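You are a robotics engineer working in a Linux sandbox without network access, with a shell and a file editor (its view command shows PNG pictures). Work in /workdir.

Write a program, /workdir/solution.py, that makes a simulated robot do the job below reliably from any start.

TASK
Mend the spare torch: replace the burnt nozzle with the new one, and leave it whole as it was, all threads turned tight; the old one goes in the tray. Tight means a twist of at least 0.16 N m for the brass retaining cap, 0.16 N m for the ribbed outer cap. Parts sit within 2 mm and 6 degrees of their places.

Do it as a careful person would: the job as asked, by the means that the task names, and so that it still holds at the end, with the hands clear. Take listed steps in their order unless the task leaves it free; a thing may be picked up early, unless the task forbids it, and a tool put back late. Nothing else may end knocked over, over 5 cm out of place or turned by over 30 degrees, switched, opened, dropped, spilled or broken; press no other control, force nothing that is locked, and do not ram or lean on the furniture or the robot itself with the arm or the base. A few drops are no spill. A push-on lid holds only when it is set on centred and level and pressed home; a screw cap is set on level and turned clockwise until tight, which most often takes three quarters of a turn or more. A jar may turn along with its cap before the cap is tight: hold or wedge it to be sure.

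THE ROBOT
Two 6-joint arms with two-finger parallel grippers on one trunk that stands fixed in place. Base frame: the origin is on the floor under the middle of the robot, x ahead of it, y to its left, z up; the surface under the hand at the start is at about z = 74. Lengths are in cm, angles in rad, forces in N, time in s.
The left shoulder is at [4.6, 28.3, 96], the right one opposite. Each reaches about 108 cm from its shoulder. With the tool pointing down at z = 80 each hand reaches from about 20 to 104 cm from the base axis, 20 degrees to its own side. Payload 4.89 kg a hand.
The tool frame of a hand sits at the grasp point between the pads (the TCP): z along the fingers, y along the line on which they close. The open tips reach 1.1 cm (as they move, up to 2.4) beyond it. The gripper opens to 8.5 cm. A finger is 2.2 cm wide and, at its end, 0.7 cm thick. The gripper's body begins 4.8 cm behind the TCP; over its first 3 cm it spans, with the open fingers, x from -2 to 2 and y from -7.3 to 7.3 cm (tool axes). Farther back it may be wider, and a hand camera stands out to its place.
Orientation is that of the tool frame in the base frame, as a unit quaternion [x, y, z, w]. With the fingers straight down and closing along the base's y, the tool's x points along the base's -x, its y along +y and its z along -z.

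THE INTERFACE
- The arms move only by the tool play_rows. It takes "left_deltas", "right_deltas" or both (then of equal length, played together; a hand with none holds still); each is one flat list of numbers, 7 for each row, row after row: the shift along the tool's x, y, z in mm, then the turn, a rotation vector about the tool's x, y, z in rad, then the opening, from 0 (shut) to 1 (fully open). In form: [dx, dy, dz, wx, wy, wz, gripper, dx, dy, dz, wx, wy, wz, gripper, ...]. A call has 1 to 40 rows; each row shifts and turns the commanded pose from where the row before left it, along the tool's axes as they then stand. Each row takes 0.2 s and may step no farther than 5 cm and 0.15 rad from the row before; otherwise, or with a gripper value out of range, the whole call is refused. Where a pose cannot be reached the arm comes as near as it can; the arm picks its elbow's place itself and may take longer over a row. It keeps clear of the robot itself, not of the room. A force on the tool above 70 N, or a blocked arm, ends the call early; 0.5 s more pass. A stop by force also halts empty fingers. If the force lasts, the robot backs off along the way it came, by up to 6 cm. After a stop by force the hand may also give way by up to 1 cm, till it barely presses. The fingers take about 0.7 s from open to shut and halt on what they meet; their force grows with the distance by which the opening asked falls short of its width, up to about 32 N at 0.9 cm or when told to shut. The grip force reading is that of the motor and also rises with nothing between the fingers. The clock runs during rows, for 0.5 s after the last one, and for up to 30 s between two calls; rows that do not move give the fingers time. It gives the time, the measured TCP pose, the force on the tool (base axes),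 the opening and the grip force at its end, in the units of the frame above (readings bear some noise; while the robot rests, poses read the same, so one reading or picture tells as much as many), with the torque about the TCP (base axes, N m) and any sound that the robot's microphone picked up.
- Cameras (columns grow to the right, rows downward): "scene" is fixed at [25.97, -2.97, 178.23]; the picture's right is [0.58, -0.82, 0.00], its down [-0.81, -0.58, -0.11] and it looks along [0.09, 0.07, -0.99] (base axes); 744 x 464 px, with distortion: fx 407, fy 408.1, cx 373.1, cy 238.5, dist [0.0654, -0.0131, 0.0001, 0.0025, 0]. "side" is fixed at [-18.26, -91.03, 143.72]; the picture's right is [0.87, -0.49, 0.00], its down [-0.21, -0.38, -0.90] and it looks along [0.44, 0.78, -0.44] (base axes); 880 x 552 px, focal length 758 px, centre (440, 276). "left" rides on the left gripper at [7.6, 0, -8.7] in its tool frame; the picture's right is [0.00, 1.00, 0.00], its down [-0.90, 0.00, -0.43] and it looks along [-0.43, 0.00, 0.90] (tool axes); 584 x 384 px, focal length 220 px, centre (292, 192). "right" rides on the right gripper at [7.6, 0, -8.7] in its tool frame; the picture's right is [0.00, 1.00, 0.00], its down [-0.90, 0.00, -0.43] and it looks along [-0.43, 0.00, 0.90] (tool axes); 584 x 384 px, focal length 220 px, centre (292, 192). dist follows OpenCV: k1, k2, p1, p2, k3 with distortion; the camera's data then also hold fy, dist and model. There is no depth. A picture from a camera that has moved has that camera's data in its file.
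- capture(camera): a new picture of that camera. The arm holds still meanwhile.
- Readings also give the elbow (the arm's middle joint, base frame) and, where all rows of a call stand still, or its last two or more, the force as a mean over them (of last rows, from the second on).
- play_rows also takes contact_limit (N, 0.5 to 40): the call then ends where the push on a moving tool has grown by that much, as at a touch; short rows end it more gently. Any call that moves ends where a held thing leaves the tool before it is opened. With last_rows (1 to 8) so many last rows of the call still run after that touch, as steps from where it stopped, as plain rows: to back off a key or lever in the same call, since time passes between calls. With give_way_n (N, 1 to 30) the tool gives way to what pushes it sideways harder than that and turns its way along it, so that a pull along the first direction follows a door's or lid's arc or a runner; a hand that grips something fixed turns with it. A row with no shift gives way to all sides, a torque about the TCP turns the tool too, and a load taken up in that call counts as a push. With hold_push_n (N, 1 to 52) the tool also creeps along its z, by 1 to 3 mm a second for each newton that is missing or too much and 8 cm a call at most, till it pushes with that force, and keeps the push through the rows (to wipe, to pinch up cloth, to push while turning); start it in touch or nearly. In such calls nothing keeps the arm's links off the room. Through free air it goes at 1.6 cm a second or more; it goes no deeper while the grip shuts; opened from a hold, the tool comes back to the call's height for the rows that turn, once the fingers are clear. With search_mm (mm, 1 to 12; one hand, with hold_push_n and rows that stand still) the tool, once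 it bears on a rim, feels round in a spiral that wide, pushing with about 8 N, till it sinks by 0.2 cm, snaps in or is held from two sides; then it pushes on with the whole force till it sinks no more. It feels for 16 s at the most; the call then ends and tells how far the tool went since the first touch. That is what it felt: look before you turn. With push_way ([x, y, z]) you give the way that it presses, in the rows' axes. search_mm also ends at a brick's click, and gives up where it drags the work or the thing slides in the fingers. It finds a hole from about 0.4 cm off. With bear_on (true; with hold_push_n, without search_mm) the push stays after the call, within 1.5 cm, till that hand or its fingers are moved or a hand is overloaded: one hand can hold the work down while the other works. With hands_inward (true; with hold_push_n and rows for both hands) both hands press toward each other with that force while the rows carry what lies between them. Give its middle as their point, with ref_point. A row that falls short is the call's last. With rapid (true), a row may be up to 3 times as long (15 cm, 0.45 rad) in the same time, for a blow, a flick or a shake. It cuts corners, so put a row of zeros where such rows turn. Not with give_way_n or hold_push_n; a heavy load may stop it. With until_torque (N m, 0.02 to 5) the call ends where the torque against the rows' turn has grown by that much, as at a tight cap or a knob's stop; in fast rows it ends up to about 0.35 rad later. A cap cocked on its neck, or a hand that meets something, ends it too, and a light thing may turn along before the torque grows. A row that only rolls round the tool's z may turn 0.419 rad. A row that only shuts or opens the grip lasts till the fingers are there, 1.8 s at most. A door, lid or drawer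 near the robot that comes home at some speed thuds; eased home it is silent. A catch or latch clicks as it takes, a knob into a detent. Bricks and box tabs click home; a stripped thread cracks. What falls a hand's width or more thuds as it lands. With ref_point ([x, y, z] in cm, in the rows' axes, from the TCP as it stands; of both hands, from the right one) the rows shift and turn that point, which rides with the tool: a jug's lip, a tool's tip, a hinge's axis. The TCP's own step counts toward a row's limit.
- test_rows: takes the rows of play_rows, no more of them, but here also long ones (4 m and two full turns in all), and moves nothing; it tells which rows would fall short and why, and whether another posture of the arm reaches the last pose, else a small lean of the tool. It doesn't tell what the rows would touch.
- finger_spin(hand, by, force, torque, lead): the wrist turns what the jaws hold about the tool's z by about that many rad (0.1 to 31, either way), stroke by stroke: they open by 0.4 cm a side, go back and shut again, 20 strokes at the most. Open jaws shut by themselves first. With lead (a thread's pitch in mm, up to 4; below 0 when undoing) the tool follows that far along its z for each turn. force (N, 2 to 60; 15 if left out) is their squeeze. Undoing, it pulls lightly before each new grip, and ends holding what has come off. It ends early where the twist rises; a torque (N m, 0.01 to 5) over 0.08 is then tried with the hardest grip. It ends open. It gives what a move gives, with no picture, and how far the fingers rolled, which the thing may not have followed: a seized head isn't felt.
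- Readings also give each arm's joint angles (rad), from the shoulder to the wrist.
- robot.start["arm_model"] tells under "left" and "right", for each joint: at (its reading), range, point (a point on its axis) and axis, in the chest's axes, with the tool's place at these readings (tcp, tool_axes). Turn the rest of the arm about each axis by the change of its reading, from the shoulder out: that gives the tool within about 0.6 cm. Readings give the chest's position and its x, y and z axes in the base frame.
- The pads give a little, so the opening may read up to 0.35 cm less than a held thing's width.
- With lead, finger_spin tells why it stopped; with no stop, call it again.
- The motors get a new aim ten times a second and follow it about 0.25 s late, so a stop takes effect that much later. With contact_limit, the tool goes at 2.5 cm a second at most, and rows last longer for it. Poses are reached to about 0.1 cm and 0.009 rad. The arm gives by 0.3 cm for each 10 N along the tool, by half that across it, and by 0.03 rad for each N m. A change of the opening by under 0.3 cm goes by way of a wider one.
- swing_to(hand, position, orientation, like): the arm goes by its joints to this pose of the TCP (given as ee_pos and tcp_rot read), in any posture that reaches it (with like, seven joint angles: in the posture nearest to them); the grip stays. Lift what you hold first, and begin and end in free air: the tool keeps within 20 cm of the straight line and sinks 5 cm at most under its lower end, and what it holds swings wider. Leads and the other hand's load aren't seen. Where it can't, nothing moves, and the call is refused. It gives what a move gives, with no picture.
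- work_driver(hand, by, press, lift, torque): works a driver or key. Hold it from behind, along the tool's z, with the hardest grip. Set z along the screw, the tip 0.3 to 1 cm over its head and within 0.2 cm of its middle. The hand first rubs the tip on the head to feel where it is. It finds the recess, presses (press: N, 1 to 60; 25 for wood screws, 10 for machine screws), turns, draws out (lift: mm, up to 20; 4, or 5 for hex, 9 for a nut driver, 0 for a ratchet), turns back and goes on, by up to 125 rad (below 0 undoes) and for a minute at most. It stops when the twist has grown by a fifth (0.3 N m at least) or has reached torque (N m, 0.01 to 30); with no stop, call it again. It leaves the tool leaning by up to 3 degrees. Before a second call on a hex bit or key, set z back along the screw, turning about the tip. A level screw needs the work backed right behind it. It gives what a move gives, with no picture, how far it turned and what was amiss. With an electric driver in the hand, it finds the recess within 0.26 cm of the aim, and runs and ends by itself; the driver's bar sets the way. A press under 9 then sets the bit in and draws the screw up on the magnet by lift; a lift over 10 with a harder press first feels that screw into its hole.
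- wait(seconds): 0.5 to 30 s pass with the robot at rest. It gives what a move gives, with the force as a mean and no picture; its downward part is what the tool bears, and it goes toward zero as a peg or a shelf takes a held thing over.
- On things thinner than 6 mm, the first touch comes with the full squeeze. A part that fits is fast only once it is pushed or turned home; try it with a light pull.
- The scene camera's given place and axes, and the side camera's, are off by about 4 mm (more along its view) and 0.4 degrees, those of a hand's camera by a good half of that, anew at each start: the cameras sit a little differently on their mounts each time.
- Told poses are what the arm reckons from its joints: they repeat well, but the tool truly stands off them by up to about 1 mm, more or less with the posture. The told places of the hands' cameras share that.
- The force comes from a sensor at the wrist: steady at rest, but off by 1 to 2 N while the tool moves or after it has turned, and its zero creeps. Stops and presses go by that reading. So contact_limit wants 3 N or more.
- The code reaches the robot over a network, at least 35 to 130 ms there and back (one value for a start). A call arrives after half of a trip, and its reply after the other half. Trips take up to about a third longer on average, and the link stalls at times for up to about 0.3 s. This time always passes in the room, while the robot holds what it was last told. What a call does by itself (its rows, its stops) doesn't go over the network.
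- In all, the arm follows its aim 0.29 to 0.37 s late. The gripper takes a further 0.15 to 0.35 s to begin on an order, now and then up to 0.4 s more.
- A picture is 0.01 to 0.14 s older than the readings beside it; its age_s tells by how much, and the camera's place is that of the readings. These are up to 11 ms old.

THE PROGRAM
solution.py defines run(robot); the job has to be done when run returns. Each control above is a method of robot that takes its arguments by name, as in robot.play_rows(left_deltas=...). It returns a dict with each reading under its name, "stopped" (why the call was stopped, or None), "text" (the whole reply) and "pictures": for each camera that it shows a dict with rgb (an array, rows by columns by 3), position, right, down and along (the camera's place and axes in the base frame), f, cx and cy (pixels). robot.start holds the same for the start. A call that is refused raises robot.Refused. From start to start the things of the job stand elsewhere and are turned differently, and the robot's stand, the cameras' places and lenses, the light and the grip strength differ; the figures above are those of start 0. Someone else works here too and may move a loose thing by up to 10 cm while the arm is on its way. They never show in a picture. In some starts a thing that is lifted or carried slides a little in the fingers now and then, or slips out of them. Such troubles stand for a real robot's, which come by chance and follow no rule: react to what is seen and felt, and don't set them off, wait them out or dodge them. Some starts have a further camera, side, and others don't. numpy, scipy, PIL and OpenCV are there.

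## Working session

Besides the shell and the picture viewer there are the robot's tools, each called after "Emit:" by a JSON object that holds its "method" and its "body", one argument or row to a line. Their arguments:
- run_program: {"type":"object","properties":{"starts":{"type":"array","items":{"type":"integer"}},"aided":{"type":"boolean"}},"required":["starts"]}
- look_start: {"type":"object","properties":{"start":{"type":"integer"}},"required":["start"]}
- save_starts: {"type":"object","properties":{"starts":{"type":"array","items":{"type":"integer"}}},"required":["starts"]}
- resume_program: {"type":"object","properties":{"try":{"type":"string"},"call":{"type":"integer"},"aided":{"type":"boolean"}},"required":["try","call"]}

Start 0 reads:
t: 0.0
left_ee_pos: [50.74, 23.76, 116.62]
left_tcp_rot: [0.001, 1.0, 0.0, 0.0]
left_ft_force: [0.0, 0.0, 0.0]
left_moment: [0.0, 0.0, 0.0]
left_opening: 8.51
left_finger_force: 0.0
left_joint angles: [0.106, -0.063, 0.0, 1.573, 1.51, 1.571, 0.105]
left_elbow: [3.19, 41.6, 138.41]
right_ee_pos: [54.19, -14.2, 116.2]
right_tcp_rot: [0.001, 1.0, -0.001, -0.001]
right_ft_force: [0.0, 0.0, 0.0]
right_moment: [0.0, 0.0, 0.0]
right_opening: 8.51
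right_finger_force: 0.1
right_joint angles: [0.279, 0.117, 0.0, 1.398, 1.513, 1.571, 0.281]
right_elbow: [10.49, -40.0, 138.22]
chest position: [-0.01, 0.01, 96.02]
chest axes: [[1.0, 0.0, 0.0], [0.0, 1.0, 0.0], [0.0, 0.0, 1.0]]
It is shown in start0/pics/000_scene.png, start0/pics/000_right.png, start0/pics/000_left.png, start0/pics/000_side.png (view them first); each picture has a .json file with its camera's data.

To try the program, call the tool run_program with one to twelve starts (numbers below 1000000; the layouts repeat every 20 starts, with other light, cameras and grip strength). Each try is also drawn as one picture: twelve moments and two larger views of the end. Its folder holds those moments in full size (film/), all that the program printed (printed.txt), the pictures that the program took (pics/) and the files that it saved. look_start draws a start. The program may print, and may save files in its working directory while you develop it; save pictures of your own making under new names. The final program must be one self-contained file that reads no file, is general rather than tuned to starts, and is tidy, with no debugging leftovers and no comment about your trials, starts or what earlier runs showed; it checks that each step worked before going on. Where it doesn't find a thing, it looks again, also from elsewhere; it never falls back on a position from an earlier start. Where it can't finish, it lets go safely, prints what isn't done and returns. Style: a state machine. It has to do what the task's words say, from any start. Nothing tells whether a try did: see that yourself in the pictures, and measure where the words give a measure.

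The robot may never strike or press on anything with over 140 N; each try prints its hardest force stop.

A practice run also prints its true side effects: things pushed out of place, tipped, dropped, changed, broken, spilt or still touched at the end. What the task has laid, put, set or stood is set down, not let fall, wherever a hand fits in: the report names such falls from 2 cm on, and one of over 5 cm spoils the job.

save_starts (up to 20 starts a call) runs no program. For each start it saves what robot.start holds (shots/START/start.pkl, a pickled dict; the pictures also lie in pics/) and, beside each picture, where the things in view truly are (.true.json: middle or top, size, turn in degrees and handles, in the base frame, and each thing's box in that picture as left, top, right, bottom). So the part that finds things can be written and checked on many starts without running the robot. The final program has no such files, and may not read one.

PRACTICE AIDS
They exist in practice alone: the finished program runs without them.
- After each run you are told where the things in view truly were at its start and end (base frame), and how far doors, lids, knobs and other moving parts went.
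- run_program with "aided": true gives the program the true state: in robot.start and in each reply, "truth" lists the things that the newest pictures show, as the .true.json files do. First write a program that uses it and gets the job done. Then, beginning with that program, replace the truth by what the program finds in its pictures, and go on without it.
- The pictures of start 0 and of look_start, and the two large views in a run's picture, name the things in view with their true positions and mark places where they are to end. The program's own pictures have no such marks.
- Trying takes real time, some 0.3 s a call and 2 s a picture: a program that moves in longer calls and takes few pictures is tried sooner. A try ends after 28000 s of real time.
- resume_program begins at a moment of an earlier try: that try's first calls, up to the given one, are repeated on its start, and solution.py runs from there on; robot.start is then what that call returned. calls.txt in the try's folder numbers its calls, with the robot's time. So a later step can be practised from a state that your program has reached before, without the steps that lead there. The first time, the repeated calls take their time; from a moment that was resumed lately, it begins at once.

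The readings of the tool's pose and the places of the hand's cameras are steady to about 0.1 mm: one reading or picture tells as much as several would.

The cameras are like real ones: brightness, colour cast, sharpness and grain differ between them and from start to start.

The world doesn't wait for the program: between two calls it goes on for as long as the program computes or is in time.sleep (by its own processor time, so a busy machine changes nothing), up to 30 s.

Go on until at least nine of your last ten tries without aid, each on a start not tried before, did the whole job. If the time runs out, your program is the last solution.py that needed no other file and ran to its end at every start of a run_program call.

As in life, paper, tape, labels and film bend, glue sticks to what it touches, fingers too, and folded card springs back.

```bash
cd /workdir; ls -laR . | head -60; nproc; free -g; python3 -V; for f in start0/pics/*.json; do echo $f; cat $f; echo; done
```

```text
.:
total 16
drwxr-xr-x  4 agent agent 4096 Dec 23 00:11 .
drwxr-xr-x 22 root  root  4096 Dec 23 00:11 ..
drwxr-xr-x  2 agent agent 4096 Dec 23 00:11 pics
drwxr-xr-x  3 agent agent 4096 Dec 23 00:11 start0

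./pics:
total 8
drwxr-xr-x 2 agent agent 4096 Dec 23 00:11 .
drwxr-xr-x 4 agent agent 4096 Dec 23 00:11 ..

./start0:
total 12
drwxr-xr-x 3 agent agent 4096 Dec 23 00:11 .
drwxr-xr-x 4 agent agent 4096 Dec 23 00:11 ..
drwxr-xr-x 2 agent agent 4096 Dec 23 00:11 pics

./start0/pics:
total 1848
drwxr-xr-x 2 agent agent   4096 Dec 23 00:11 .
drwxr-xr-x 3 agent agent   4096 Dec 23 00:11 ..
-rw-r--r-- 1 agent agent    193 Jan  1  1970 000_left.json
-rw-r--r-- 1 agent agent 338882 Jan  1  1970 000_left.png
-rw-r--r-- 1 agent agent    196 Jan  1  1970 000_right.json
-rw-r--r-- 1 agent agent 326935 Jan  1  1970 000_right.png
-rw-r--r-- 1 agent agent    271 Jan  1  1970 000_scene.json
-rw-r--r-- 1 agent agent 478574 Jan  1  1970 000_scene.png
-rw-r--r-- 1 agent agent    198 Jan  1  1970 000_side.json
-rw-r--r-- 1 agent agent 719294 Jan  1  1970 000_side.png
2
               total        used        free      shared  buff/cache   available
Mem:               3           0           3           0           0           3
Swap:              0           0           0
Python 3.13.15
start0/pics/000_left.json
{"position": [43.15, 23.7, 125.36], "right": [0.0024, 1.0, 0.0004], "down": [0.9025, -0.0023, 0.4307], "along": [0.4307, -0.0007, -0.9025], "f": 219.7, "cx": 292.0, "cy": 192.0, "age_s": 0.028}
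start0/pics/000_right.json
{"position": [46.57, -14.19, 124.82], "right": [0.0022, 1.0, -0.0004], "down": [0.9035, -0.0018, 0.4286], "along": [0.4286, -0.0014, -0.9035], "f": 219.7, "cx": 292.0, "cy": 192.0, "age_s": 0.015}
start0/pics/000_scene.json
{"position": [25.97, -2.97, 178.23], "right": [0.5793, -0.8151, 0.0], "down": [-0.8098, -0.5756, -0.114], "along": [0.093, 0.0661, -0.9935], "f": 407.0, "cx": 373.1, "cy": 238.5, "fy": 408.1, "dist": [0.0654, -0.0131, 0.0001, 0.0025, 0], "model": "radial", "age_s": 0.03}
start0/pics/000_side.json
{"position": [-18.26, -91.03, 143.72], "right": [0.8699, -0.4933, 0.0], "down": [-0.2148, -0.3787, -0.9002], "along": [0.4441, 0.7831, -0.4354], "f": 758.3, "cx": 440.0, "cy": 276.0, "age_s": 0.036}
```

View /workdir/start0/pics/000_scene.png

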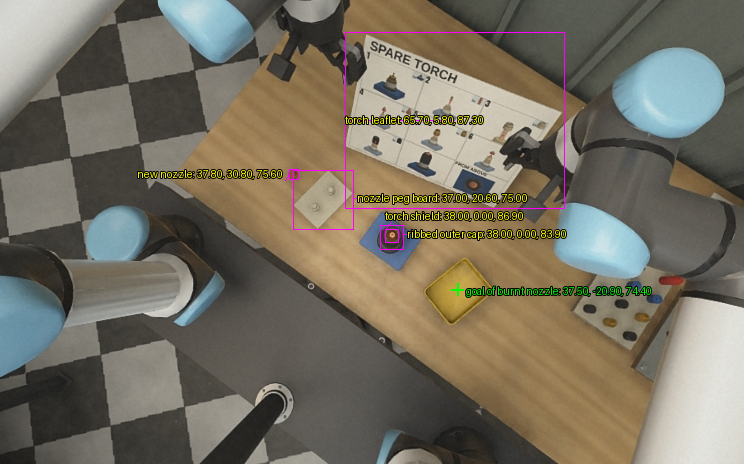

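View /workdir/start0/pics/000_right.png

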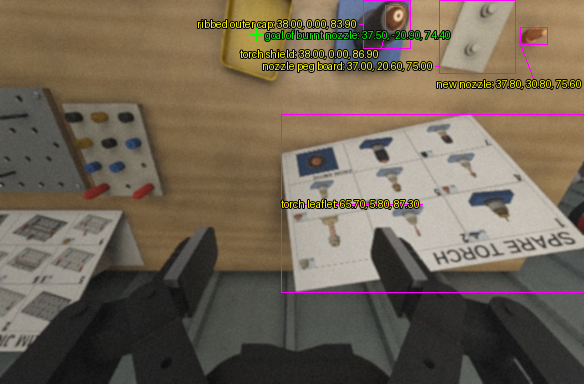

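View /workdir/start0/pics/000_left.png

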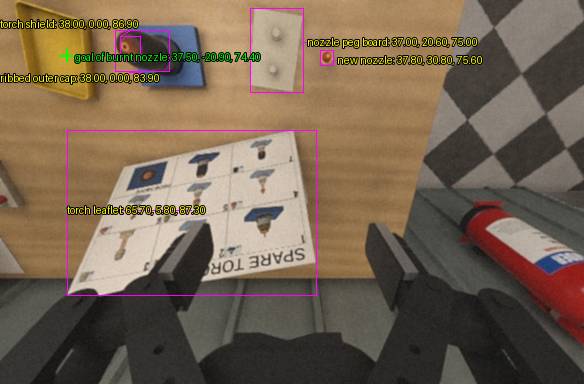

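View /workdir/start0/pics/000_side.png

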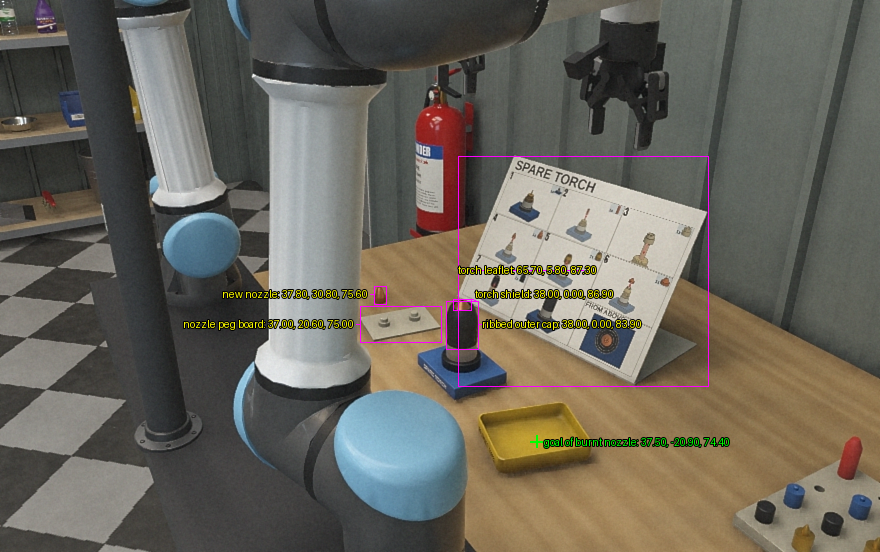

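Emit:
{"method": "save_starts", "body": {
  "starts": [0,1,2,3,4,5,6,7,8,9]
}}

```text
shots/0: start.pkl, pics/000_scene.true.json, pics/000_right.true.json, pics/000_left.true.json, pics/000_side.true.json
shots/1: start.pkl, pics/000_scene.true.json, pics/000_right.true.json, pics/000_left.true.json, pics/000_side.true.json
shots/2: start.pkl, pics/000_scene.true.json, pics/000_right.true.json, pics/000_left.true.json, pics/000_side.true.json
shots/3: start.pkl, pics/000_scene.true.json, pics/000_right.true.json, pics/000_left.true.json, pics/000_side.true.json
shots/4: start.pkl, pics/000_scene.true.json, pics/000_right.true.json, pics/000_left.true.json, pics/000_side.true.json
shots/5: start.pkl, pics/000_scene.true.json, pics/000_right.true.json, pics/000_left.true.json, pics/000_side.true.json
shots/6: start.pkl, pics/000_scene.true.json, pics/000_right.true.json, pics/000_left.true.json, pics/000_side.true.json
shots/7: start.pkl, pics/000_scene.true.json, pics/000_right.true.json, pics/000_left.true.json, pics/000_side.true.json
shots/8: start.pkl, pics/000_scene.true.json, pics/000_right.true.json, pics/000_left.true.json, pics/000_side.true.json
shots/9: start.pkl, pics/000_scene.true.json, pics/000_right.true.json, pics/000_left.true.json, pics/000_side.true.json
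```

```bash
cd /workdir; ls -R shots/0; cat shots/0/pics/000_scene.true.json; echo; cat shots/0/pics/000_side.true.json; echo; python3 -c "
import pickle
s=pickle.load(open('shots/0/start.pkl','rb'))
for k,v in s.items():
    if k=='pictures':
        for c,p in v.items(): print(c,{a:(b.shape if a=='rgb' else b) for a,b in p.items()})
    else: print(k,repr(v))
"
```

```text
shots/0:
pics
start.pkl

shots/0/pics:
000_left.json
000_left.png
000_left.true.json
000_right.json
000_right.png
000_right.true.json
000_scene.json
000_scene.png
000_scene.true.json
000_side.json
000_side.png
000_side.true.json
{"time_s": 0.0, "things": [{"name": "new nozzle", "centre": [37.8, 30.8, 75.6], "size": [2.4, 2.4, 3.2], "yaw": -99.0, "tilt": 0, "foot_top_z": [74.0, 77.2], "box": [289, 169, 298, 179]}, {"name": "torch shield", "centre": [38.0, 0.0, 86.9], "size": [3.3, 3.3, 2.3], "yaw": -90.0, "tilt": 0, "foot_top_z": [85.7, 88.0], "box": [385, 229, 398, 242]}, {"name": "ribbed outer cap", "centre": [38.0, 0.0, 83.9], "size": [5.2, 5.2, 6.4], "yaw": -90.0, "tilt": 0, "foot_top_z": [80.6, 87.1], "box": [380, 225, 403, 249]}, {"name": "tip tray", "top": [37.5, -20.9, 74.4], "size": [10.4, 13.4], "yaw": -106.0}, {"name": "torch leaflet", "centre": [65.7, 5.8, 87.3], "size": [42.0, 19.3, 26.5], "yaw": -78.0, "tilt": 0, "foot_top_z": [74.0, 100.5], "box": [345, 32, 564, 208]}, {"name": "nozzle peg board", "centre": [37.0, 20.6, 75.0], "size": [9.0, 13.0, 2.1], "yaw": -98.0, "tilt": 0, "foot_top_z": [74.0, 76.1], "box": [293, 170, 353, 229]}]}
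{"time_s": 0.0, "things": [{"name": "new nozzle", "centre": [37.8, 30.8, 75.6], "size": [2.4, 2.4, 3.2], "yaw": -99.0, "tilt": 0, "foot_top_z": [74.0, 77.2], "box": [374, 286, 386, 304]}, {"name": "torch shield", "centre": [38.0, 0.0, 86.9], "size": [3.3, 3.3, 2.3], "yaw": -90.0, "tilt": 0, "foot_top_z": [85.7, 88.0], "box": [453, 299, 471, 310]}, {"name": "ribbed outer cap", "centre": [38.0, 0.0, 83.9], "size": [5.2, 5.2, 6.4], "yaw": -90.0, "tilt": 0, "foot_top_z": [80.6, 87.1], "box": [446, 301, 478, 349]}, {"name": "tip tray", "top": [37.5, -20.9, 74.4], "size": [10.4, 13.4], "yaw": -106.0}, {"name": "torch leaflet", "centre": [65.7, 5.8, 87.3], "size": [42.0, 19.3, 26.5], "yaw": -78.0, "tilt": 0, "foot_top_z": [74.0, 100.5], "box": [458, 156, 708, 386]}, {"name": "nozzle peg board", "centre": [37.0, 20.6, 75.0], "size": [9.0, 13.0, 2.1], "yaw": -98.0, "tilt": 0, "foot_top_z": [74.0, 76.1], "box": [360, 306, 441, 342]}]}
stopped None
text 't: 0.0\nleft_ee_pos: [50.74, 23.76, 116.62]\nleft_tcp_rot: [0.001, 1.0, 0.0, 0.0]\nleft_ft_force: [0.0, 0.0, 0.0]\nleft_moment: [0.0, 0.0, 0.0]\nleft_opening: 8.51\nleft_finger_force: 0.0\nleft_joint angles: [0.106, -0.063, 0.0, 1.573, 1.51, 1.571, 0.105]\nleft_elbow: [3.19, 41.6, 138.41]\nright_ee_pos: [54.19, -14.2, 116.2]\nright_tcp_rot: [0.001, 1.0, -0.001, -0.001]\nright_ft_force: [0.0, 0.0, 0.0]\nright_moment: [0.0, 0.0, 0.0]\nright_opening: 8.51\nright_finger_force: 0.1\nright_joint angles: [0.279, 0.117, 0.0, 1.398, 1.513, 1.571, 0.281]\nright_elbow: [10.49, -40.0, 138.22]\nchest position: [-0.01, 0.01, 96.02]\nchest axes: [[1.0, 0.0, 0.0], [0.0, 1.0, 0.0], [0.0, 0.0, 1.0]]'
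t 0.0
left_ee_pos [50.74, 23.76, 116.62]
left_tcp_rot [0.001, 1.0, 0.0, 0.0]
left_ft_force [0.0, 0.0, 0.0]
left_moment [0.0, 0.0, 0.0]
left_opening 8.51
left_finger_force 0.0
left_joint angles [0.106, -0.063, 0.0, 1.573, 1.51, 1.571, 0.105]
left_elbow [3.19, 41.6, 138.41]
right_ee_pos [54.19, -14.2, 116.2]
right_tcp_rot [0.001, 1.0, -0.001, -0.001]
right_ft_force [0.0, 0.0, 0.0]
right_moment [0.0, 0.0, 0.0]
right_opening 8.51
right_finger_force 0.1
right_joint angles [0.279, 0.117, 0.0, 1.398, 1.513, 1.571, 0.281]
right_elbow [10.49, -40.0, 138.22]
chest position [-0.01, 0.01, 96.02]
chest axes [[1.0, 0.0, 0.0], [0.0, 1.0, 0.0], [0.0, 0.0, 1.0]]
scene {'position': array([ 25.97,  -2.97, 178.23]), 'right': array([ 0.5793, -0.8151,  0.    ]), 'down': array([-0.8098, -0.5756, -0.114 ]), 'along': array([ 0.093 ,  0.0661, -0.9935]), 'f': 407.0, 'cx': 373.1, 'cy': 238.5, 'fy': 408.1, 'dist': array([ 0.0654, -0.0131,  0.0001,  0.0025,  0.    ]), 'model': 'radial', 'age_s': 0.03, 'rgb': (464, 744, 3)}
right {'position': array([ 46.57, -14.19, 124.82]), 'right': array([ 2.2e-03,  1.0e+00, -4.0e-04]), 'down': array([ 0.9035, -0.0018,  0.4286]), 'along': array([ 0.4286, -0.0014, -0.9035]), 'f': 219.7, 'cx': 292.0, 'cy': 192.0, 'age_s': 0.015, 'rgb': (384, 584, 3)}
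left {'position': array([ 43.15,  23.7 , 125.36]), 'right': array([2.4e-03, 1.0e+00, 4.0e-04]), 'down': array([ 0.9025, -0.0023,  0.4307]), 'along': array([ 4.307e-01, -7.000e-04, -9.025e-01]), 'f': 219.7, 'cx': 292.0, 'cy': 192.0, 'age_s': 0.028, 'rgb': (384, 584, 3)}
side {'position': array([-18.26, -91.03, 143.72]), 'right': array([ 0.8699, -0.4933,  0.    ]), 'down': array([-0.2148, -0.3787, -0.9002]), 'along': array([ 0.4441,  0.7831, -0.4354]), 'f': 758.3, 'cx': 440.0, 'cy': 276.0, 'age_s': 0.036, 'rgb': (552, 880, 3)}
arm_model {'left': {'at': [0.10612, -0.0637, 0.0, 1.57307, 1.51006, 1.57062, 0.10472], 'range': [[-2.96706, 2.96706], [-1.65806, 1.95477], [0.0, 0.0], [0.03491, 2.86234], [-1.15192, 4.76475], [-2.96706, 2.96706], [-3.05433, 3.05433]], 'point': [[6.0, 42.0, 0.0], [4.54, 28.28, 0.0], [4.54, 28.28, 0.0], [3.24, 41.59, 42.41], [42.14, 37.45, 44.82], [40.8, 24.82, 44.82], [50.75, 23.76, 34.83]], 'axis': [[0.0, 0.0, -1.0], [0.1059, 0.9944, 0.0], [0.0, 0.0, 0.0], [0.1059, 0.9944, 0.0], [-0.1059, -0.9944, 0.0], [0.9944, -0.1059, 0.0008], [-0.0008, 0.0003, 1.0]], 'slides': [False, False, False, False, False, False, False], 'tcp': [50.76, 23.75, 20.63], 'tool_axes': [[-1.0, 0.0014, -0.0008], [0.0014, 1.0, -0.0003], [0.0008, -0.0003, -1.0]]}, 'right': {'at': [0.28013, 0.11624, 0.0, 1.39818, 1.5125, 1.57115, 0.28117], 'range': [[-2.96706, 2.96706], [-1.65806, 1.95477], [0.0, 0.0], [0.03491, 2.86234], [-1.15192, 4.76475], [-2.96706, 2.96706], [-3.05433, 3.05433]], 'point': [[6.0, -42.0, 0.0], [2.19, -28.74, 0.0], [2.19, -28.74, 0.0], [10.55, -39.96, 42.21], [48.16, -29.15, 44.42], [44.65, -16.94, 44.42], [54.24, -14.19, 34.4]], 'axis': [[0.0, 0.0, 1.0], [-0.2764, 0.961, 0.0], [0.0, 0.0, 0.0], [-0.2764, 0.961, 0.0], [0.2764, -0.961, 0.0], [-0.961, -0.2764, 0.002],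 [-0.0018, -0.0009, -1.0]], 'slides': [False, False, False, False, False, False, False], 'tcp': [54.21, -14.2, 20.2], 'tool_axes': [[-1.0, 0.001, 0.0018], [0.001, 1.0, -0.0009], [-0.0018, -0.0009, -1.0]]}}
```

Emit:
{"method": "save_starts", "body": {
  "starts": [10,11,12,13,14,15,16,17,18,19]
}}

```text
shots/10: start.pkl, pics/000_scene.true.json, pics/000_right.true.json, pics/000_left.true.json, pics/000_side.true.json
shots/11: start.pkl, pics/000_scene.true.json, pics/000_right.true.json, pics/000_left.true.json, pics/000_side.true.json
shots/12: start.pkl, pics/000_scene.true.json, pics/000_right.true.json, pics/000_left.true.json, pics/000_side.true.json
shots/13: start.pkl, pics/000_scene.true.json, pics/000_right.true.json, pics/000_left.true.json, pics/000_side.true.json
shots/14: start.pkl, pics/000_scene.true.json, pics/000_right.true.json, pics/000_left.true.json, pics/000_side.true.json
shots/15: start.pkl, pics/000_scene.true.json, pics/000_right.true.json, pics/000_left.true.json, pics/000_side.true.json
shots/16: start.pkl, pics/000_scene.true.json, pics/000_right.true.json, pics/000_left.true.json, pics/000_side.true.json
shots/17: start.pkl, pics/000_scene.true.json, pics/000_right.true.json, pics/000_left.true.json, pics/000_side.true.json
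shots/18: start.pkl, pics/000_scene.true.json, pics/000_right.true.json, pics/000_left.true.json, pics/000_side.true.json
shots/19: start.pkl, pics/000_scene.true.json, pics/000_right.true.json, pics/000_left.true.json, pics/000_side.true.json
```

```bash
cd /workdir; python3 -c "
import pickle,json,glob
from PIL import Image
import numpy as np
ims=[]
for i in range(20):
    s=pickle.load(open(f'shots/{i}/start.pkl','rb'))
    th={}
    for f in glob.glob(f'shots/{i}/pics/*.true.json'):
        for t in json.load(open(f))['things']: th[t['name']]=t
    print(i,list(s['pictures']),s['left_ee_pos'],s['right_ee_pos'],s['chest position'],s['pictures']['scene']['position'],s['pictures']['scene']['f'],s['pictures']['left']['f'])
    for n,t in sorted(th.items()): print('    ',n,t.get('centre',t.get('top')),t['size'],t['yaw'],t.get('foot_top_z'))
    ims.append(s['pictures']['scene']['rgb'])
for k in range(0,20,4):
    Image.fromarray(np.vstack([np.hstack(ims[k:k+2]),np.hstack(ims[k+2:k+4])])).save(f'pics/scenes{k}.png')
"
```

```text
0 ['scene', 'right', 'left', 'side'] [50.74, 23.76, 116.62] [54.19, -14.2, 116.2] [-0.01, 0.01, 96.02] [ 25.97  -2.97 178.23] 407.0 219.7
     new nozzle [37.8, 30.8, 75.6] [2.4, 2.4, 3.2] -99.0 [74.0, 77.2]
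     nozzle peg board [37.0, 20.6, 75.0] [9.0, 13.0, 2.1] -98.0 [74.0, 76.1]
     ribbed outer cap [38.0, 0.0, 83.9] [5.2, 5.2, 6.4] -90.0 [80.6, 87.1]
     tip tray [37.5, -20.9, 74.4] [10.4, 13.4] -106.0 None
     torch leaflet [65.7, 5.8, 87.3] [42.0, 19.3, 26.5] -78.0 [74.0, 100.5]
     torch shield [38.0, 0.0, 86.9] [3.3, 3.3, 2.3] -90.0 [85.7, 88.0]
1 ['scene', 'right', 'left', 'side'] [62.51, 27.51, 112.65] [54.39, -27.03, 113.6] [-0.01, 0.01, 96.0] [ 10.56   0.76 177.69] 552.8 219.7
     black rest button [57.4, -48.8, 76.3] [2.2, 2.2, 3.2] -90.0 [74.7, 77.9]
     blue heel post [62.8, -48.8, 76.7] [2.2, 2.2, 4.0] -90.0 [74.7, 78.6]
     new nozzle [42.2, 13.1, 75.0] [2.4, 2.4, 3.2] -146.0 [73.0, 76.9]
     nozzle peg board [43.0, 23.0, 75.0] [9.0, 13.0, 2.1] -67.0 [74.0, 76.1]
     ribbed outer cap [43.0, 0.0, 83.9] [5.2, 5.2, 6.4] -90.0 [80.6, 87.1]
     tip tray [45.5, -26.3, 74.4] [10.4, 13.4] -109.0 None
     torch leaflet [67.9, -6.6, 87.3] [42.0, 19.3, 26.5] -92.0 [74.0, 100.5]
     torch shield [43.0, 0.0, 86.9] [3.3, 3.3, 2.3] -90.0 [85.7, 88.0]
     tray [45.5, -26.3, 75.4] [11.0, 14.0, 2.8] -109.0 [74.0, 76.8]
2 ['scene', 'right', 'left', 'side'] [53.67, 16.25, 111.83] [49.51, -35.31, 107.57] [0.01, -0.01, 96.01] [ 20.45 -25.1  172.54] 415.1 219.7
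     black rest button [52.4, -64.6, 76.3] [2.2, 2.2, 3.2] -90.0 [74.7, 77.9]
     blue heel post [63.2, -59.2, 76.7] [2.2, 2.2, 4.0] -90.0 [74.7, 78.6]
     brass locating pin [57.8, -64.6, 77.0] [2.2, 2.2, 4.6] -90.0 [74.7, 79.3]
     new nozzle [44.7, 8.3, 75.6] [2.4, 2.4, 3.2] -55.0 [74.0, 77.2]
     nozzle peg board [37.0, 12.9, 75.0] [9.0, 13.0, 2.1] -91.0 [74.0, 76.1]
     post rack [60.5, -59.2, 74.9] [15.6, 21.2, 1.9] -90.0 [74.0, 75.9]
     red guide post [68.6, -53.8, 78.3] [2.1, 2.1, 7.2] -90.0 [74.7, 81.9]
     ribbed outer cap [38.0, -5.0, 83.9] [5.2, 5.2, 6.4] -90.0 [80.6, 87.1]
     tip tray [40.5, -25.3, 74.4] [10.4, 13.4] -82.0 None
     torch leaflet [65.4, 1.4, 87.3] [42.0, 19.3, 26.5] -77.0 [74.0, 100.5]
     torch shield [38.0, -5.0, 86.9] [3.3, 3.3, 2.3] -90.0 [85.7, 88.0]
     tray [40.5, -25.3, 75.4] [11.0, 14.0, 2.8] -82.0 [74.0, 76.8]
3 ['scene', 'right', 'left', 'side'] [50.83, 34.28, 116.49] [54.52, -13.06, 109.95] [0.01, 0.02, 96.01] [  3.54  18.46 173.89] 590.1 219.7
     new nozzle [40.4, 21.7, 75.0] [2.4, 2.4, 3.2] -62.0 [73.0, 76.9]
     nozzle peg board [41.9, 30.1, 75.0] [9.0, 13.0, 2.1] -105.0 [74.0, 76.1]
     ribbed outer cap [38.0, 5.0, 83.9] [5.2, 5.2, 6.4] -90.0 [80.6, 87.1]
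     spare torch head [38.0, 5.0, 79.6] [12.4, 10.0, 11.2] -90.0 [74.0, 85.2]
     tip tray [36.5, -18.2, 74.4] [10.4, 13.4] -85.0 None
     torch leaflet [64.0, -0.8, 87.3] [42.0, 19.3, 26.5] -85.0 [74.0, 100.5]
     torch shield [38.0, 5.0, 86.9] [3.3, 3.3, 2.3] -90.0 [85.7, 88.0]
     tray [36.5, -18.2, 75.4] [11.0, 14.0, 2.8] -85.0 [74.0, 76.8]
4 ['scene', 'right', 'left', 'side'] [60.19, 15.39, 109.43] [52.07, -39.03, 113.26] [0.0, -0.0, 96.0] [ 17.09 -29.79 170.01] 406.4 219.7
     black rest button [62.4, -58.8, 76.3] [2.2, 2.2, 3.2] -90.0 [74.7, 77.9]
     blue heel post [67.8, -58.8, 76.7] [2.2, 2.2, 4.0] -90.0 [74.7, 78.6]
     new nozzle [41.3, 11.0, 76.1] [2.4, 2.4, 3.2] 148.0 [74.2, 78.0]
     nozzle peg board [42.3, 11.3, 75.0] [9.0, 13.0, 2.1] -86.0 [74.0, 76.1]
     ribbed outer cap [48.0, -10.0, 83.9] [5.2, 5.2, 6.4] -90.0 [80.6, 87.1]
     spare torch head [48.0, -10.0, 79.6] [12.4, 10.0, 11.2] -90.0 [74.0, 85.2]
     tip tray [42.1, -28.6, 74.4] [10.4, 13.4] -65.0 None
     torch leaflet [71.8, -11.4, 87.3] [42.0, 19.3, 26.5] -74.0 [74.0, 100.5]
     torch shield [48.0, -10.0, 86.9] [3.3, 3.3, 2.3] -90.0 [85.7, 88.0]
     tray [42.1, -28.6, 75.4] [11.0, 14.0, 2.8] -65.0 [74.0, 76.8]
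5 ['scene', 'right', 'left', 'side'] [64.12, 25.59, 109.76] [67.87, -29.63, 107.13] [0.0, -0.01, 96.01] [  4.67 -11.39 175.67] 489.6 219.7
     black rest button [62.8, -54.2, 76.3] [2.2, 2.2, 3.2] -90.0 [74.7, 77.9]
     blue heel post [68.2, -59.6, 76.7] [2.2, 2.2, 4.0] -90.0 [74.7, 78.6]
     brass locating pin [62.8, -59.6, 77.0] [2.2, 2.2, 4.6] -90.0 [74.7, 79.3]
     new nozzle [33.5, 12.6, 75.6] [2.4, 2.4, 3.2] -145.0 [74.0, 77.2]
     nozzle peg board [42.0, 21.1, 75.0] [9.0, 13.0, 2.1] -92.0 [74.0, 76.1]
     post rack [65.5, -54.2, 74.9] [15.6, 21.2, 1.9] -90.0 [74.0, 75.9]
     red guide post [73.6, -59.6, 78.3] [2.1, 2.1, 7.2] -90.0 [74.7, 81.9]
     ribbed outer cap [43.0, 0.0, 83.9] [5.2, 5.2, 6.4] -90.0 [80.6, 87.1]
     tip tray [36.2, -21.0, 74.4] [10.4, 13.4] -108.0 None
     torch leaflet [62.8, 1.1, 87.3] [42.0, 19.3, 26.5] -93.0 [74.0, 100.5]
     torch shield [43.0, 0.0, 86.9] [3.3, 3.3, 2.3] -90.0 [85.7, 88.0]
6 ['scene', 'right', 'left', 'side'] [46.68, 8.55, 114.22] [52.43, -38.4, 109.63] [-0.0, 0.02, 96.0] [  4.26 -10.3  175.17] 580.8 219.7
     black rest button [52.4, -64.6, 76.3] [2.2, 2.2, 3.2] -90.0 [74.7, 77.9]
     blue heel post [63.2, -59.2, 76.7] [2.2, 2.2, 4.0] -90.0 [74.7, 78.6]
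     brass locating pin [52.4, -59.2, 77.0] [2.2, 2.2, 4.6] -90.0 [74.7, 79.3]
     new nozzle [27.9, 18.9, 75.0] [2.4, 2.4, 3.2] -114.0 [73.0, 76.9]
     nozzle peg board [37.2, 14.3, 75.0] [9.0, 13.0, 2.1] -104.0 [74.0, 76.1]
     post rack [60.5, -59.2, 74.9] [15.6, 21.2, 1.9] -90.0 [74.0, 75.9]
     red guide post [68.6, -53.8, 78.3] [2.1, 2.1, 7.2] -90.0 [74.7, 81.9]
     ribbed outer cap [38.0, -5.0, 83.9] [5.2, 5.2, 6.4] -90.0 [80.6, 87.1]
     spare torch head [38.0, -5.0, 79.6] [12.4, 10.0, 11.2] -90.0 [74.0, 85.2]
     tip tray [37.8, -31.1, 74.4] [10.4, 13.4] -94.0 None
     torch leaflet [63.6, -8.4, 87.3] [42.0, 19.3, 26.5] -80.0 [74.0, 100.5]
     torch shield [38.0, -5.0, 86.9] [3.3, 3.3, 2.3] -90.0 [85.7, 88.0]
     tray [37.8, -31.1, 75.4] [11.0, 14.0, 2.8] -94.0 [74.0, 76.8]
7 ['scene', 'right', 'left', 'side'] [64.03, 35.89, 106.69] [52.46, -19.79, 109.37] [-0.04, -0.0, 95.99] [ 41.3  12.6 182.9] 417.2 219.7
     black rest button [52.4, -48.8, 76.3] [2.2, 2.2, 3.2] -90.0 [74.7, 77.9]
     blue heel post [57.8, -48.8, 76.7] [2.2, 2.2, 4.0] -90.0 [74.7, 78.6]
     new nozzle [36.1, 31.5, 75.6] [2.4, 2.4, 3.2] -147.0 [74.0, 77.2]
     ribbed outer cap [38.0, 0.0, 83.9] [5.2, 5.2, 6.4] -90.0 [80.6, 87.1]
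     spare torch head [38.0, 0.0, 79.6] [12.4, 10.0, 11.2] -90.0 [74.0, 85.2]
     tip tray [43.1, -21.1, 74.4] [10.4, 13.4] -78.0 None
     torch leaflet [66.5, -8.8, 87.3] [42.0, 19.3, 26.5] -84.0 [74.0, 100.5]
     torch shield [38.0, 0.0, 86.9] [3.3, 3.3, 2.3] -90.0 [85.7, 88.0]
     tray [43.1, -21.1, 75.4] [11.0, 14.0, 2.8] -78.0 [74.0, 76.8]
8 ['scene', 'right', 'left', 'side'] [59.8, 33.13, 110.27] [53.89, -15.21, 108.08] [0.0, 0.0, 95.99] [ 27.99  15.67 181.72] 514.7 219.7
     new nozzle [46.0, 29.8, 75.6] [2.4, 2.4, 3.2] 94.0 [74.0, 77.2]
     nozzle peg board [45.1, 16.0, 75.0] [9.0, 13.0, 2.1] -120.0 [74.0, 76.1]
     ribbed outer cap [43.0, 0.0, 83.9] [5.2, 5.2, 6.4] -90.0 [80.6, 87.1]
     spare torch head [43.0, 0.0, 79.6] [12.4, 10.0, 11.2] -90.0 [74.0, 85.2]
     tip tray [39.1, -25.7, 74.4] [10.4, 13.4] -114.0 None
     torch leaflet [68.5, -2.3, 87.3] [42.0, 19.3, 26.5] -91.0 [74.0, 100.5]
     torch shield [43.0, 0.0, 86.9] [3.3, 3.3, 2.3] -90.0 [85.7, 88.0]
     tray [39.1, -25.7, 75.4] [11.0, 14.0, 2.8] -114.0 [74.0, 76.8]
9 ['scene', 'right', 'left', 'side'] [59.57, 20.68, 107.99] [54.91, -35.76, 115.4] [-0.01, 0.01, 95.99] [ 22.07  -1.83 180.63] 431.4 219.7
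     black rest button [57.4, -53.8, 76.3] [2.2, 2.2, 3.2] -90.0 [74.7, 77.9]
     blue heel post [62.8, -53.8, 76.7] [2.2, 2.2, 4.0] -90.0 [74.7, 78.6]
     new nozzle [31.5, 15.2, 75.6] [2.4, 2.4, 3.2] -33.0 [74.0, 77.2]
     nozzle peg board [42.6, 13.1, 75.0] [9.0, 13.0, 2.1] -117.0 [74.0, 76.1]
     ribbed outer cap [43.0, -5.0, 83.9] [5.2, 5.2, 6.4] -90.0 [80.6, 87.1]
     spare torch head [43.0, -5.0, 79.6] [12.4, 10.0, 11.2] -90.0 [74.0, 85.2]
     tip tray [45.2, -28.9, 74.4] [10.4, 13.4] -89.0 None
     torch leaflet [64.4, 2.9, 87.3] [42.0, 19.3, 26.5] -92.0 [74.0, 100.5]
     torch shield [43.0, -5.0, 86.9] [3.3, 3.3, 2.3] -90.0 [85.7, 88.0]
     tray [45.2, -28.9, 75.4] [11.0, 14.0, 2.8] -89.0 [74.0, 76.8]
10 ['scene', 'right', 'left', 'side'] [53.93, 15.32, 110.58] [59.21, -38.1, 110.84] [0.0, -0.0, 95.99] [ 12.33   0.44 170.53] 561.3 219.7
     black rest button [62.4, -64.6, 76.3] [2.2, 2.2, 3.2] -90.0 [74.7, 77.9]
     blue heel post [73.2, -59.2, 76.7] [2.2, 2.2, 4.0] -90.0 [74.7, 78.6]
     brass locating pin [62.4, -59.2, 77.0] [2.2, 2.2, 4.6] -90.0 [74.7, 79.3]
     new nozzle [48.3, 5.1, 75.6] [2.4, 2.4, 3.2] 155.0 [74.0, 77.2]
     nozzle peg board [44.5, 14.3, 75.0] [9.0, 13.0, 2.1] -103.0 [74.0, 76.1]
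     post rack [70.5, -59.2, 74.9] [15.6, 21.2, 1.9] -90.0 [74.0, 75.9]
     red guide post [78.6, -53.8, 78.3] [2.1, 2.1, 7.2] -90.0 [74.7, 81.9]
     ribbed outer cap [48.0, -5.0, 83.9] [5.2, 5.2, 6.4] -90.0 [80.6, 87.1]
     spare torch head [48.0, -5.0, 79.6] [12.4, 10.0, 11.2] -90.0 [74.0, 85.2]
     tip tray [43.8, -29.6, 74.4] [10.4, 13.4] -74.0 None
     torch leaflet [70.6, -4.5, 87.3] [42.0, 19.3, 26.5] -83.0 [74.0, 100.5]
     torch shield [48.0, -5.0, 86.9] [3.3, 3.3, 2.3] -90.0 [85.7, 88.0]
     tray [43.8, -29.6, 75.4] [11.0, 14.0, 2.8] -74.0 [74.0, 76.8]
11 ['scene', 'right', 'left', 'side'] [51.17, 22.85, 107.78] [51.93, -21.14, 114.16] [0.02, 0.0, 96.02] [ 11.6    9.69 173.09] 509.2 219.7
     new nozzle [42.8, 29.8, 75.6] [2.4, 2.4, 3.2] -126.0 [74.0, 77.2]
     nozzle peg board [43.2, 19.1, 75.0] [9.0, 13.0, 2.1] -93.0 [74.0, 76.1]
     ribbed outer cap [48.0, 0.0, 83.9] [5.2, 5.2, 6.4] -90.0 [80.6, 87.1]
     spare torch head [48.0, 0.0, 79.6] [12.4, 10.0, 11.2] -90.0 [74.0, 85.2]
     tip tray [44.7, -23.9, 74.4] [10.4, 13.4] -98.0 None
     torch leaflet [76.1, 1.5, 87.3] [42.0, 19.3, 26.5] -75.0 [74.0, 100.5]
     torch shield [48.0, 0.0, 86.9] [3.3, 3.3, 2.3] -90.0 [85.7, 88.0]
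     tray [44.7, -23.9, 75.4] [11.0, 14.0, 2.8] -98.0 [74.0, 76.8]
12 ['scene', 'right', 'left', 'side'] [55.85, 35.64, 114.43] [52.17, -20.61, 111.0] [-0.0, 0.01, 95.99] [ 19.75  -7.36 174.79] 431.9 219.7
     black rest button [62.8, -44.2, 76.3] [2.2, 2.2, 3.2] -90.0 [74.7, 77.9]
     blue heel post [68.2, -44.2, 76.7] [2.2, 2.2, 4.0] -90.0 [74.7, 78.6]
     brass locating pin [57.4, -44.2, 77.0] [2.2, 2.2, 4.6] -90.0 [74.7, 79.3]
     new nozzle [52.2, 18.3, 75.6] [2.4, 2.4, 3.2] -54.0 [74.0, 77.2]
     nozzle peg board [46.1, 33.3, 75.0] [9.0, 13.0, 2.1] -112.0 [74.0, 76.1]
     red guide post [73.6, -38.8, 78.3] [2.1, 2.1, 7.2] -90.0 [74.7, 81.9]
     ribbed outer cap [43.0, 10.0, 83.9] [5.2, 5.2, 6.4] -90.0 [80.6, 87.1]
     tip tray [41.7, -14.1, 74.4] [10.4, 13.4] -63.0 None
     torch leaflet [71.5, 6.5, 87.3] [42.0, 19.3, 26.5] -84.0 [74.0, 100.5]
     torch shield [43.0, 10.0, 86.9] [3.3, 3.3, 2.3] -90.0 [85.7, 88.0]
     tray [41.7, -14.1, 75.4] [11.0, 14.0, 2.8] -63.0 [74.0, 76.8]
13 ['scene', 'right', 'left', 'side'] [55.04, 23.65, 109.06] [58.33, -26.7, 115.65] [-0.01, 0.01, 96.0] [  1.15  16.9  175.87] 404.7 219.7
     blue heel post [57.8, -48.8, 76.7] [2.2, 2.2, 4.0] -90.0 [74.7, 78.6]
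     new nozzle [27.5, 20.0, 75.6] [2.4, 2.4, 3.2] 91.0 [74.0, 77.2]
     nozzle peg board [38.7, 22.4, 75.0] [9.0, 13.0, 2.1] -114.0 [74.0, 76.1]
     red guide post [68.6, -48.8, 78.3] [2.1, 2.1, 7.2] -90.0 [74.7, 81.9]
     ribbed outer cap [38.0, 0.0, 83.9] [5.2, 5.2, 6.4] -90.0 [80.6, 87.1]
     spare torch head [38.0, 0.0, 79.6] [12.4, 10.0, 11.2] -90.0 [74.0, 85.2]
     tip tray [38.4, -20.7, 74.4] [10.4, 13.4] -97.0 None
     torch leaflet [64.3, -8.8, 87.3] [42.0, 19.3, 26.5] -78.0 [74.0, 100.5]
     torch shield [38.0, 0.0, 86.9] [3.3, 3.3, 2.3] -90.0 [85.7, 88.0]
14 ['scene', 'right', 'left', 'side'] [52.68, 19.15, 111.02] [52.74, -18.92, 107.93] [0.01, 0.02, 95.99] [  5.85  -5.66 175.23] 623.2 219.7
     black rest button [52.4, -48.8, 76.3] [2.2, 2.2, 3.2] -90.0 [74.7, 77.9]
     blue heel post [57.8, -48.8, 76.7] [2.2, 2.2, 4.0] -90.0 [74.7, 78.6]
     new nozzle [41.7, 24.3, 76.1] [2.4, 2.4, 3.2] -158.0 [74.5, 77.7]
     nozzle peg board [38.4, 27.2, 75.0] [9.0, 13.0, 2.1] -92.0 [74.0, 76.1]
     red guide post [68.6, -48.8, 78.3] [2.1, 2.1, 7.2] -90.0 [74.7, 81.9]
     ribbed outer cap [38.0, 0.0, 83.9] [5.2, 5.2, 6.4] -90.0 [80.6, 87.1]
     spare torch head [38.0, 0.0, 79.6] [12.4, 10.0, 11.2] -90.0 [74.0, 85.2]
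     tip tray [31.6, -26.2, 74.4] [10.4, 13.4] -111.0 None
     torch leaflet [61.9, -1.9, 87.3] [42.0, 19.3, 26.5] -74.0 [74.0, 100.5]
     torch shield [38.0, 0.0, 86.9] [3.3, 3.3, 2.3] -90.0 [85.7, 88.0]
     tray [31.6, -26.2, 75.4] [11.0, 14.0, 2.8] -111.0 [74.0, 76.8]
15 ['scene', 'right', 'left', 'side'] [55.47, 26.02, 105.75] [58.79, -23.16, 115.57] [0.01, -0.01, 96.0] [  8.66  -9.75 174.63] 508.8 219.7
     black rest button [57.4, -43.8, 76.3] [2.2, 2.2, 3.2] -90.0 [74.7, 77.9]
     blue heel post [62.8, -43.8, 76.7] [2.2, 2.2, 4.0] -90.0 [74.7, 78.6]
     new nozzle [52.8, 12.1, 75.6] [2.4, 2.4, 3.2] -54.0 [74.0, 77.2]
     nozzle peg board [41.5, 21.5, 75.0] [9.0, 13.0, 2.1] -107.0 [74.0, 76.1]
     red guide post [73.6, -43.8, 78.3] [2.1, 2.1, 7.2] -90.0 [74.7, 81.9]
     ribbed outer cap [43.0, 5.0, 83.9] [5.2, 5.2, 6.4] -90.0 [80.6, 87.1]
     spare torch head [43.0, 5.0, 79.6] [12.4, 10.0, 11.2] -90.0 [74.0, 85.2]
     tip tray [37.0, -16.0, 74.4] [10.4, 13.4] -55.0 None
     torch leaflet [67.0, 11.6, 87.3] [42.0, 19.3, 26.5] -87.0 [74.0, 100.5]
     torch shield [43.0, 5.0, 86.9] [3.3, 3.3, 2.3] -90.0 [85.7, 88.0]
16 ['scene', 'right', 'left', 'side'] [52.62, 19.45, 109.93] [52.96, -28.92, 111.75] [0.01, 0.01, 96.0] [ 13.43 -15.18 176.75] 539.2 219.7
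     black rest button [57.4, -53.8, 76.3] [2.2, 2.2, 3.2] -90.0 [74.7, 77.9]
     blue heel post [62.8, -53.8, 76.7] [2.2, 2.2, 4.0] -90.0 [74.7, 78.6]
     new nozzle [29.2, 17.9, 75.0] [2.4, 2.4, 3.2] -30.0 [73.3, 76.7]
     nozzle peg board [41.1, 22.0, 75.0] [9.0, 13.0, 2.1] -97.0 [74.0, 76.1]
     ribbed outer cap [43.0, -5.0, 83.9] [5.2, 5.2, 6.4] -90.0 [80.6, 87.1]
     spare torch head [43.0, -5.0, 79.6] [12.4, 10.0, 11.2] -90.0 [74.0, 85.2]
     tip tray [39.0, -19.9, 74.4] [10.4, 13.4] -86.0 None
     torch leaflet [69.3, -10.3, 87.3] [42.0, 19.3, 26.5] -72.0 [74.0, 100.5]
     torch shield [43.0, -5.0, 86.9] [3.3, 3.3, 2.3] -90.0 [85.7, 88.0]
     tray [39.0, -19.9, 75.4] [11.0, 14.0, 2.8] -86.0 [74.0, 76.8]
17 ['scene', 'right', 'left', 'side'] [55.72, 21.55, 112.83] [51.57, -21.91, 114.22] [-0.01, -0.01, 96.0] [  7.91 -12.43 177.29] 453.3 219.7
     new nozzle [46.6, 29.6, 75.6] [2.4, 2.4, 3.2] -41.0 [74.0, 77.2]
     nozzle peg board [36.7, 14.6, 75.0] [9.0, 13.0, 2.1] -80.0 [74.0, 76.1]
     ribbed outer cap [43.0, 0.0, 83.9] [5.2, 5.2, 6.4] -90.0 [80.6, 87.1]
     spare torch head [43.0, 0.0, 79.6] [12.4, 10.0, 11.2] -90.0 [74.0, 85.2]
     tip tray [37.5, -26.8, 74.4] [10.4, 13.4] -120.0 None
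     torch leaflet [62.4, 5.9, 87.3] [42.0, 19.3, 26.5] -88.0 [74.0, 100.5]
     torch shield [43.0, 0.0, 86.9] [3.3, 3.3, 2.3] -90.0 [85.7, 88.0]
     tray [37.5, -26.8, 75.4] [11.0, 14.0, 2.8] -120.0 [74.0, 76.8]
18 ['scene', 'right', 'left', 'side'] [55.36, 29.27, 110.96] [54.97, -11.02, 110.25] [-0.0, -0.0, 96.0] [ 13.17   5.24 172.83] 617.5 219.7
     new nozzle [40.7, 20.5, 75.6] [2.4, 2.4, 3.2] 60.0 [74.0, 77.2]
     nozzle peg board [40.9, 28.7, 75.0] [9.0, 13.0, 2.1] -94.0 [74.0, 76.1]
     ribbed outer cap [43.0, 5.0, 83.9] [5.2, 5.2, 6.4] -90.0 [80.6, 87.1]
     spare torch head [43.0, 5.0, 79.6] [12.4, 10.0, 11.2] -90.0 [74.0, 85.2]
     tip tray [45.0, -9.4, 74.4] [10.4, 13.4] -95.0 None
     torch leaflet [64.5, 3.3, 87.3] [42.0, 19.3, 26.5] -91.0 [74.0, 100.5]
     torch shield [43.0, 5.0, 86.9] [3.3, 3.3, 2.3] -90.0 [85.7, 88.0]
     tray [45.0, -9.4, 75.4] [11.0, 14.0, 2.8] -95.0 [74.0, 76.8]
19 ['scene', 'right', 'left', 'side'] [53.47, 16.75, 111.15] [60.06, -30.82, 110.68] [-0.01, 0.02, 96.01] [  8.79  -9.61 173.66] 601.4 219.7
     black rest button [52.4, -58.8, 76.3] [2.2, 2.2, 3.2] -90.0 [74.7, 77.9]
     blue heel post [57.8, -58.8, 76.7] [2.2, 2.2, 4.0] -90.0 [74.7, 78.6]
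     new nozzle [42.2, 19.0, 75.6] [2.4, 2.4, 3.2] 70.0 [74.0, 77.2]
     nozzle peg board [34.6, 4.8, 75.0] [9.0, 13.0, 2.1] -105.0 [74.0, 76.1]
     red guide post [68.6, -58.8, 78.3] [2.1, 2.1, 7.2] -90.0 [74.7, 81.9]
     ribbed outer cap [38.0, -10.0, 83.9] [5.2, 5.2, 6.4] -90.0 [80.6, 87.1]
     tip tray [34.6, -28.7, 74.4] [10.4, 13.4] -61.0 None
     torch leaflet [58.1, -18.4, 87.3] [42.0, 19.3, 26.5] -91.0 [74.0, 100.5]
     torch shield [38.0, -10.0, 86.9] [3.3, 3.3, 2.3] -90.0 [85.7, 88.0]
     tray [34.6, -28.7, 75.4] [11.0, 14.0, 2.8] -61.0 [74.0, 76.8]
```

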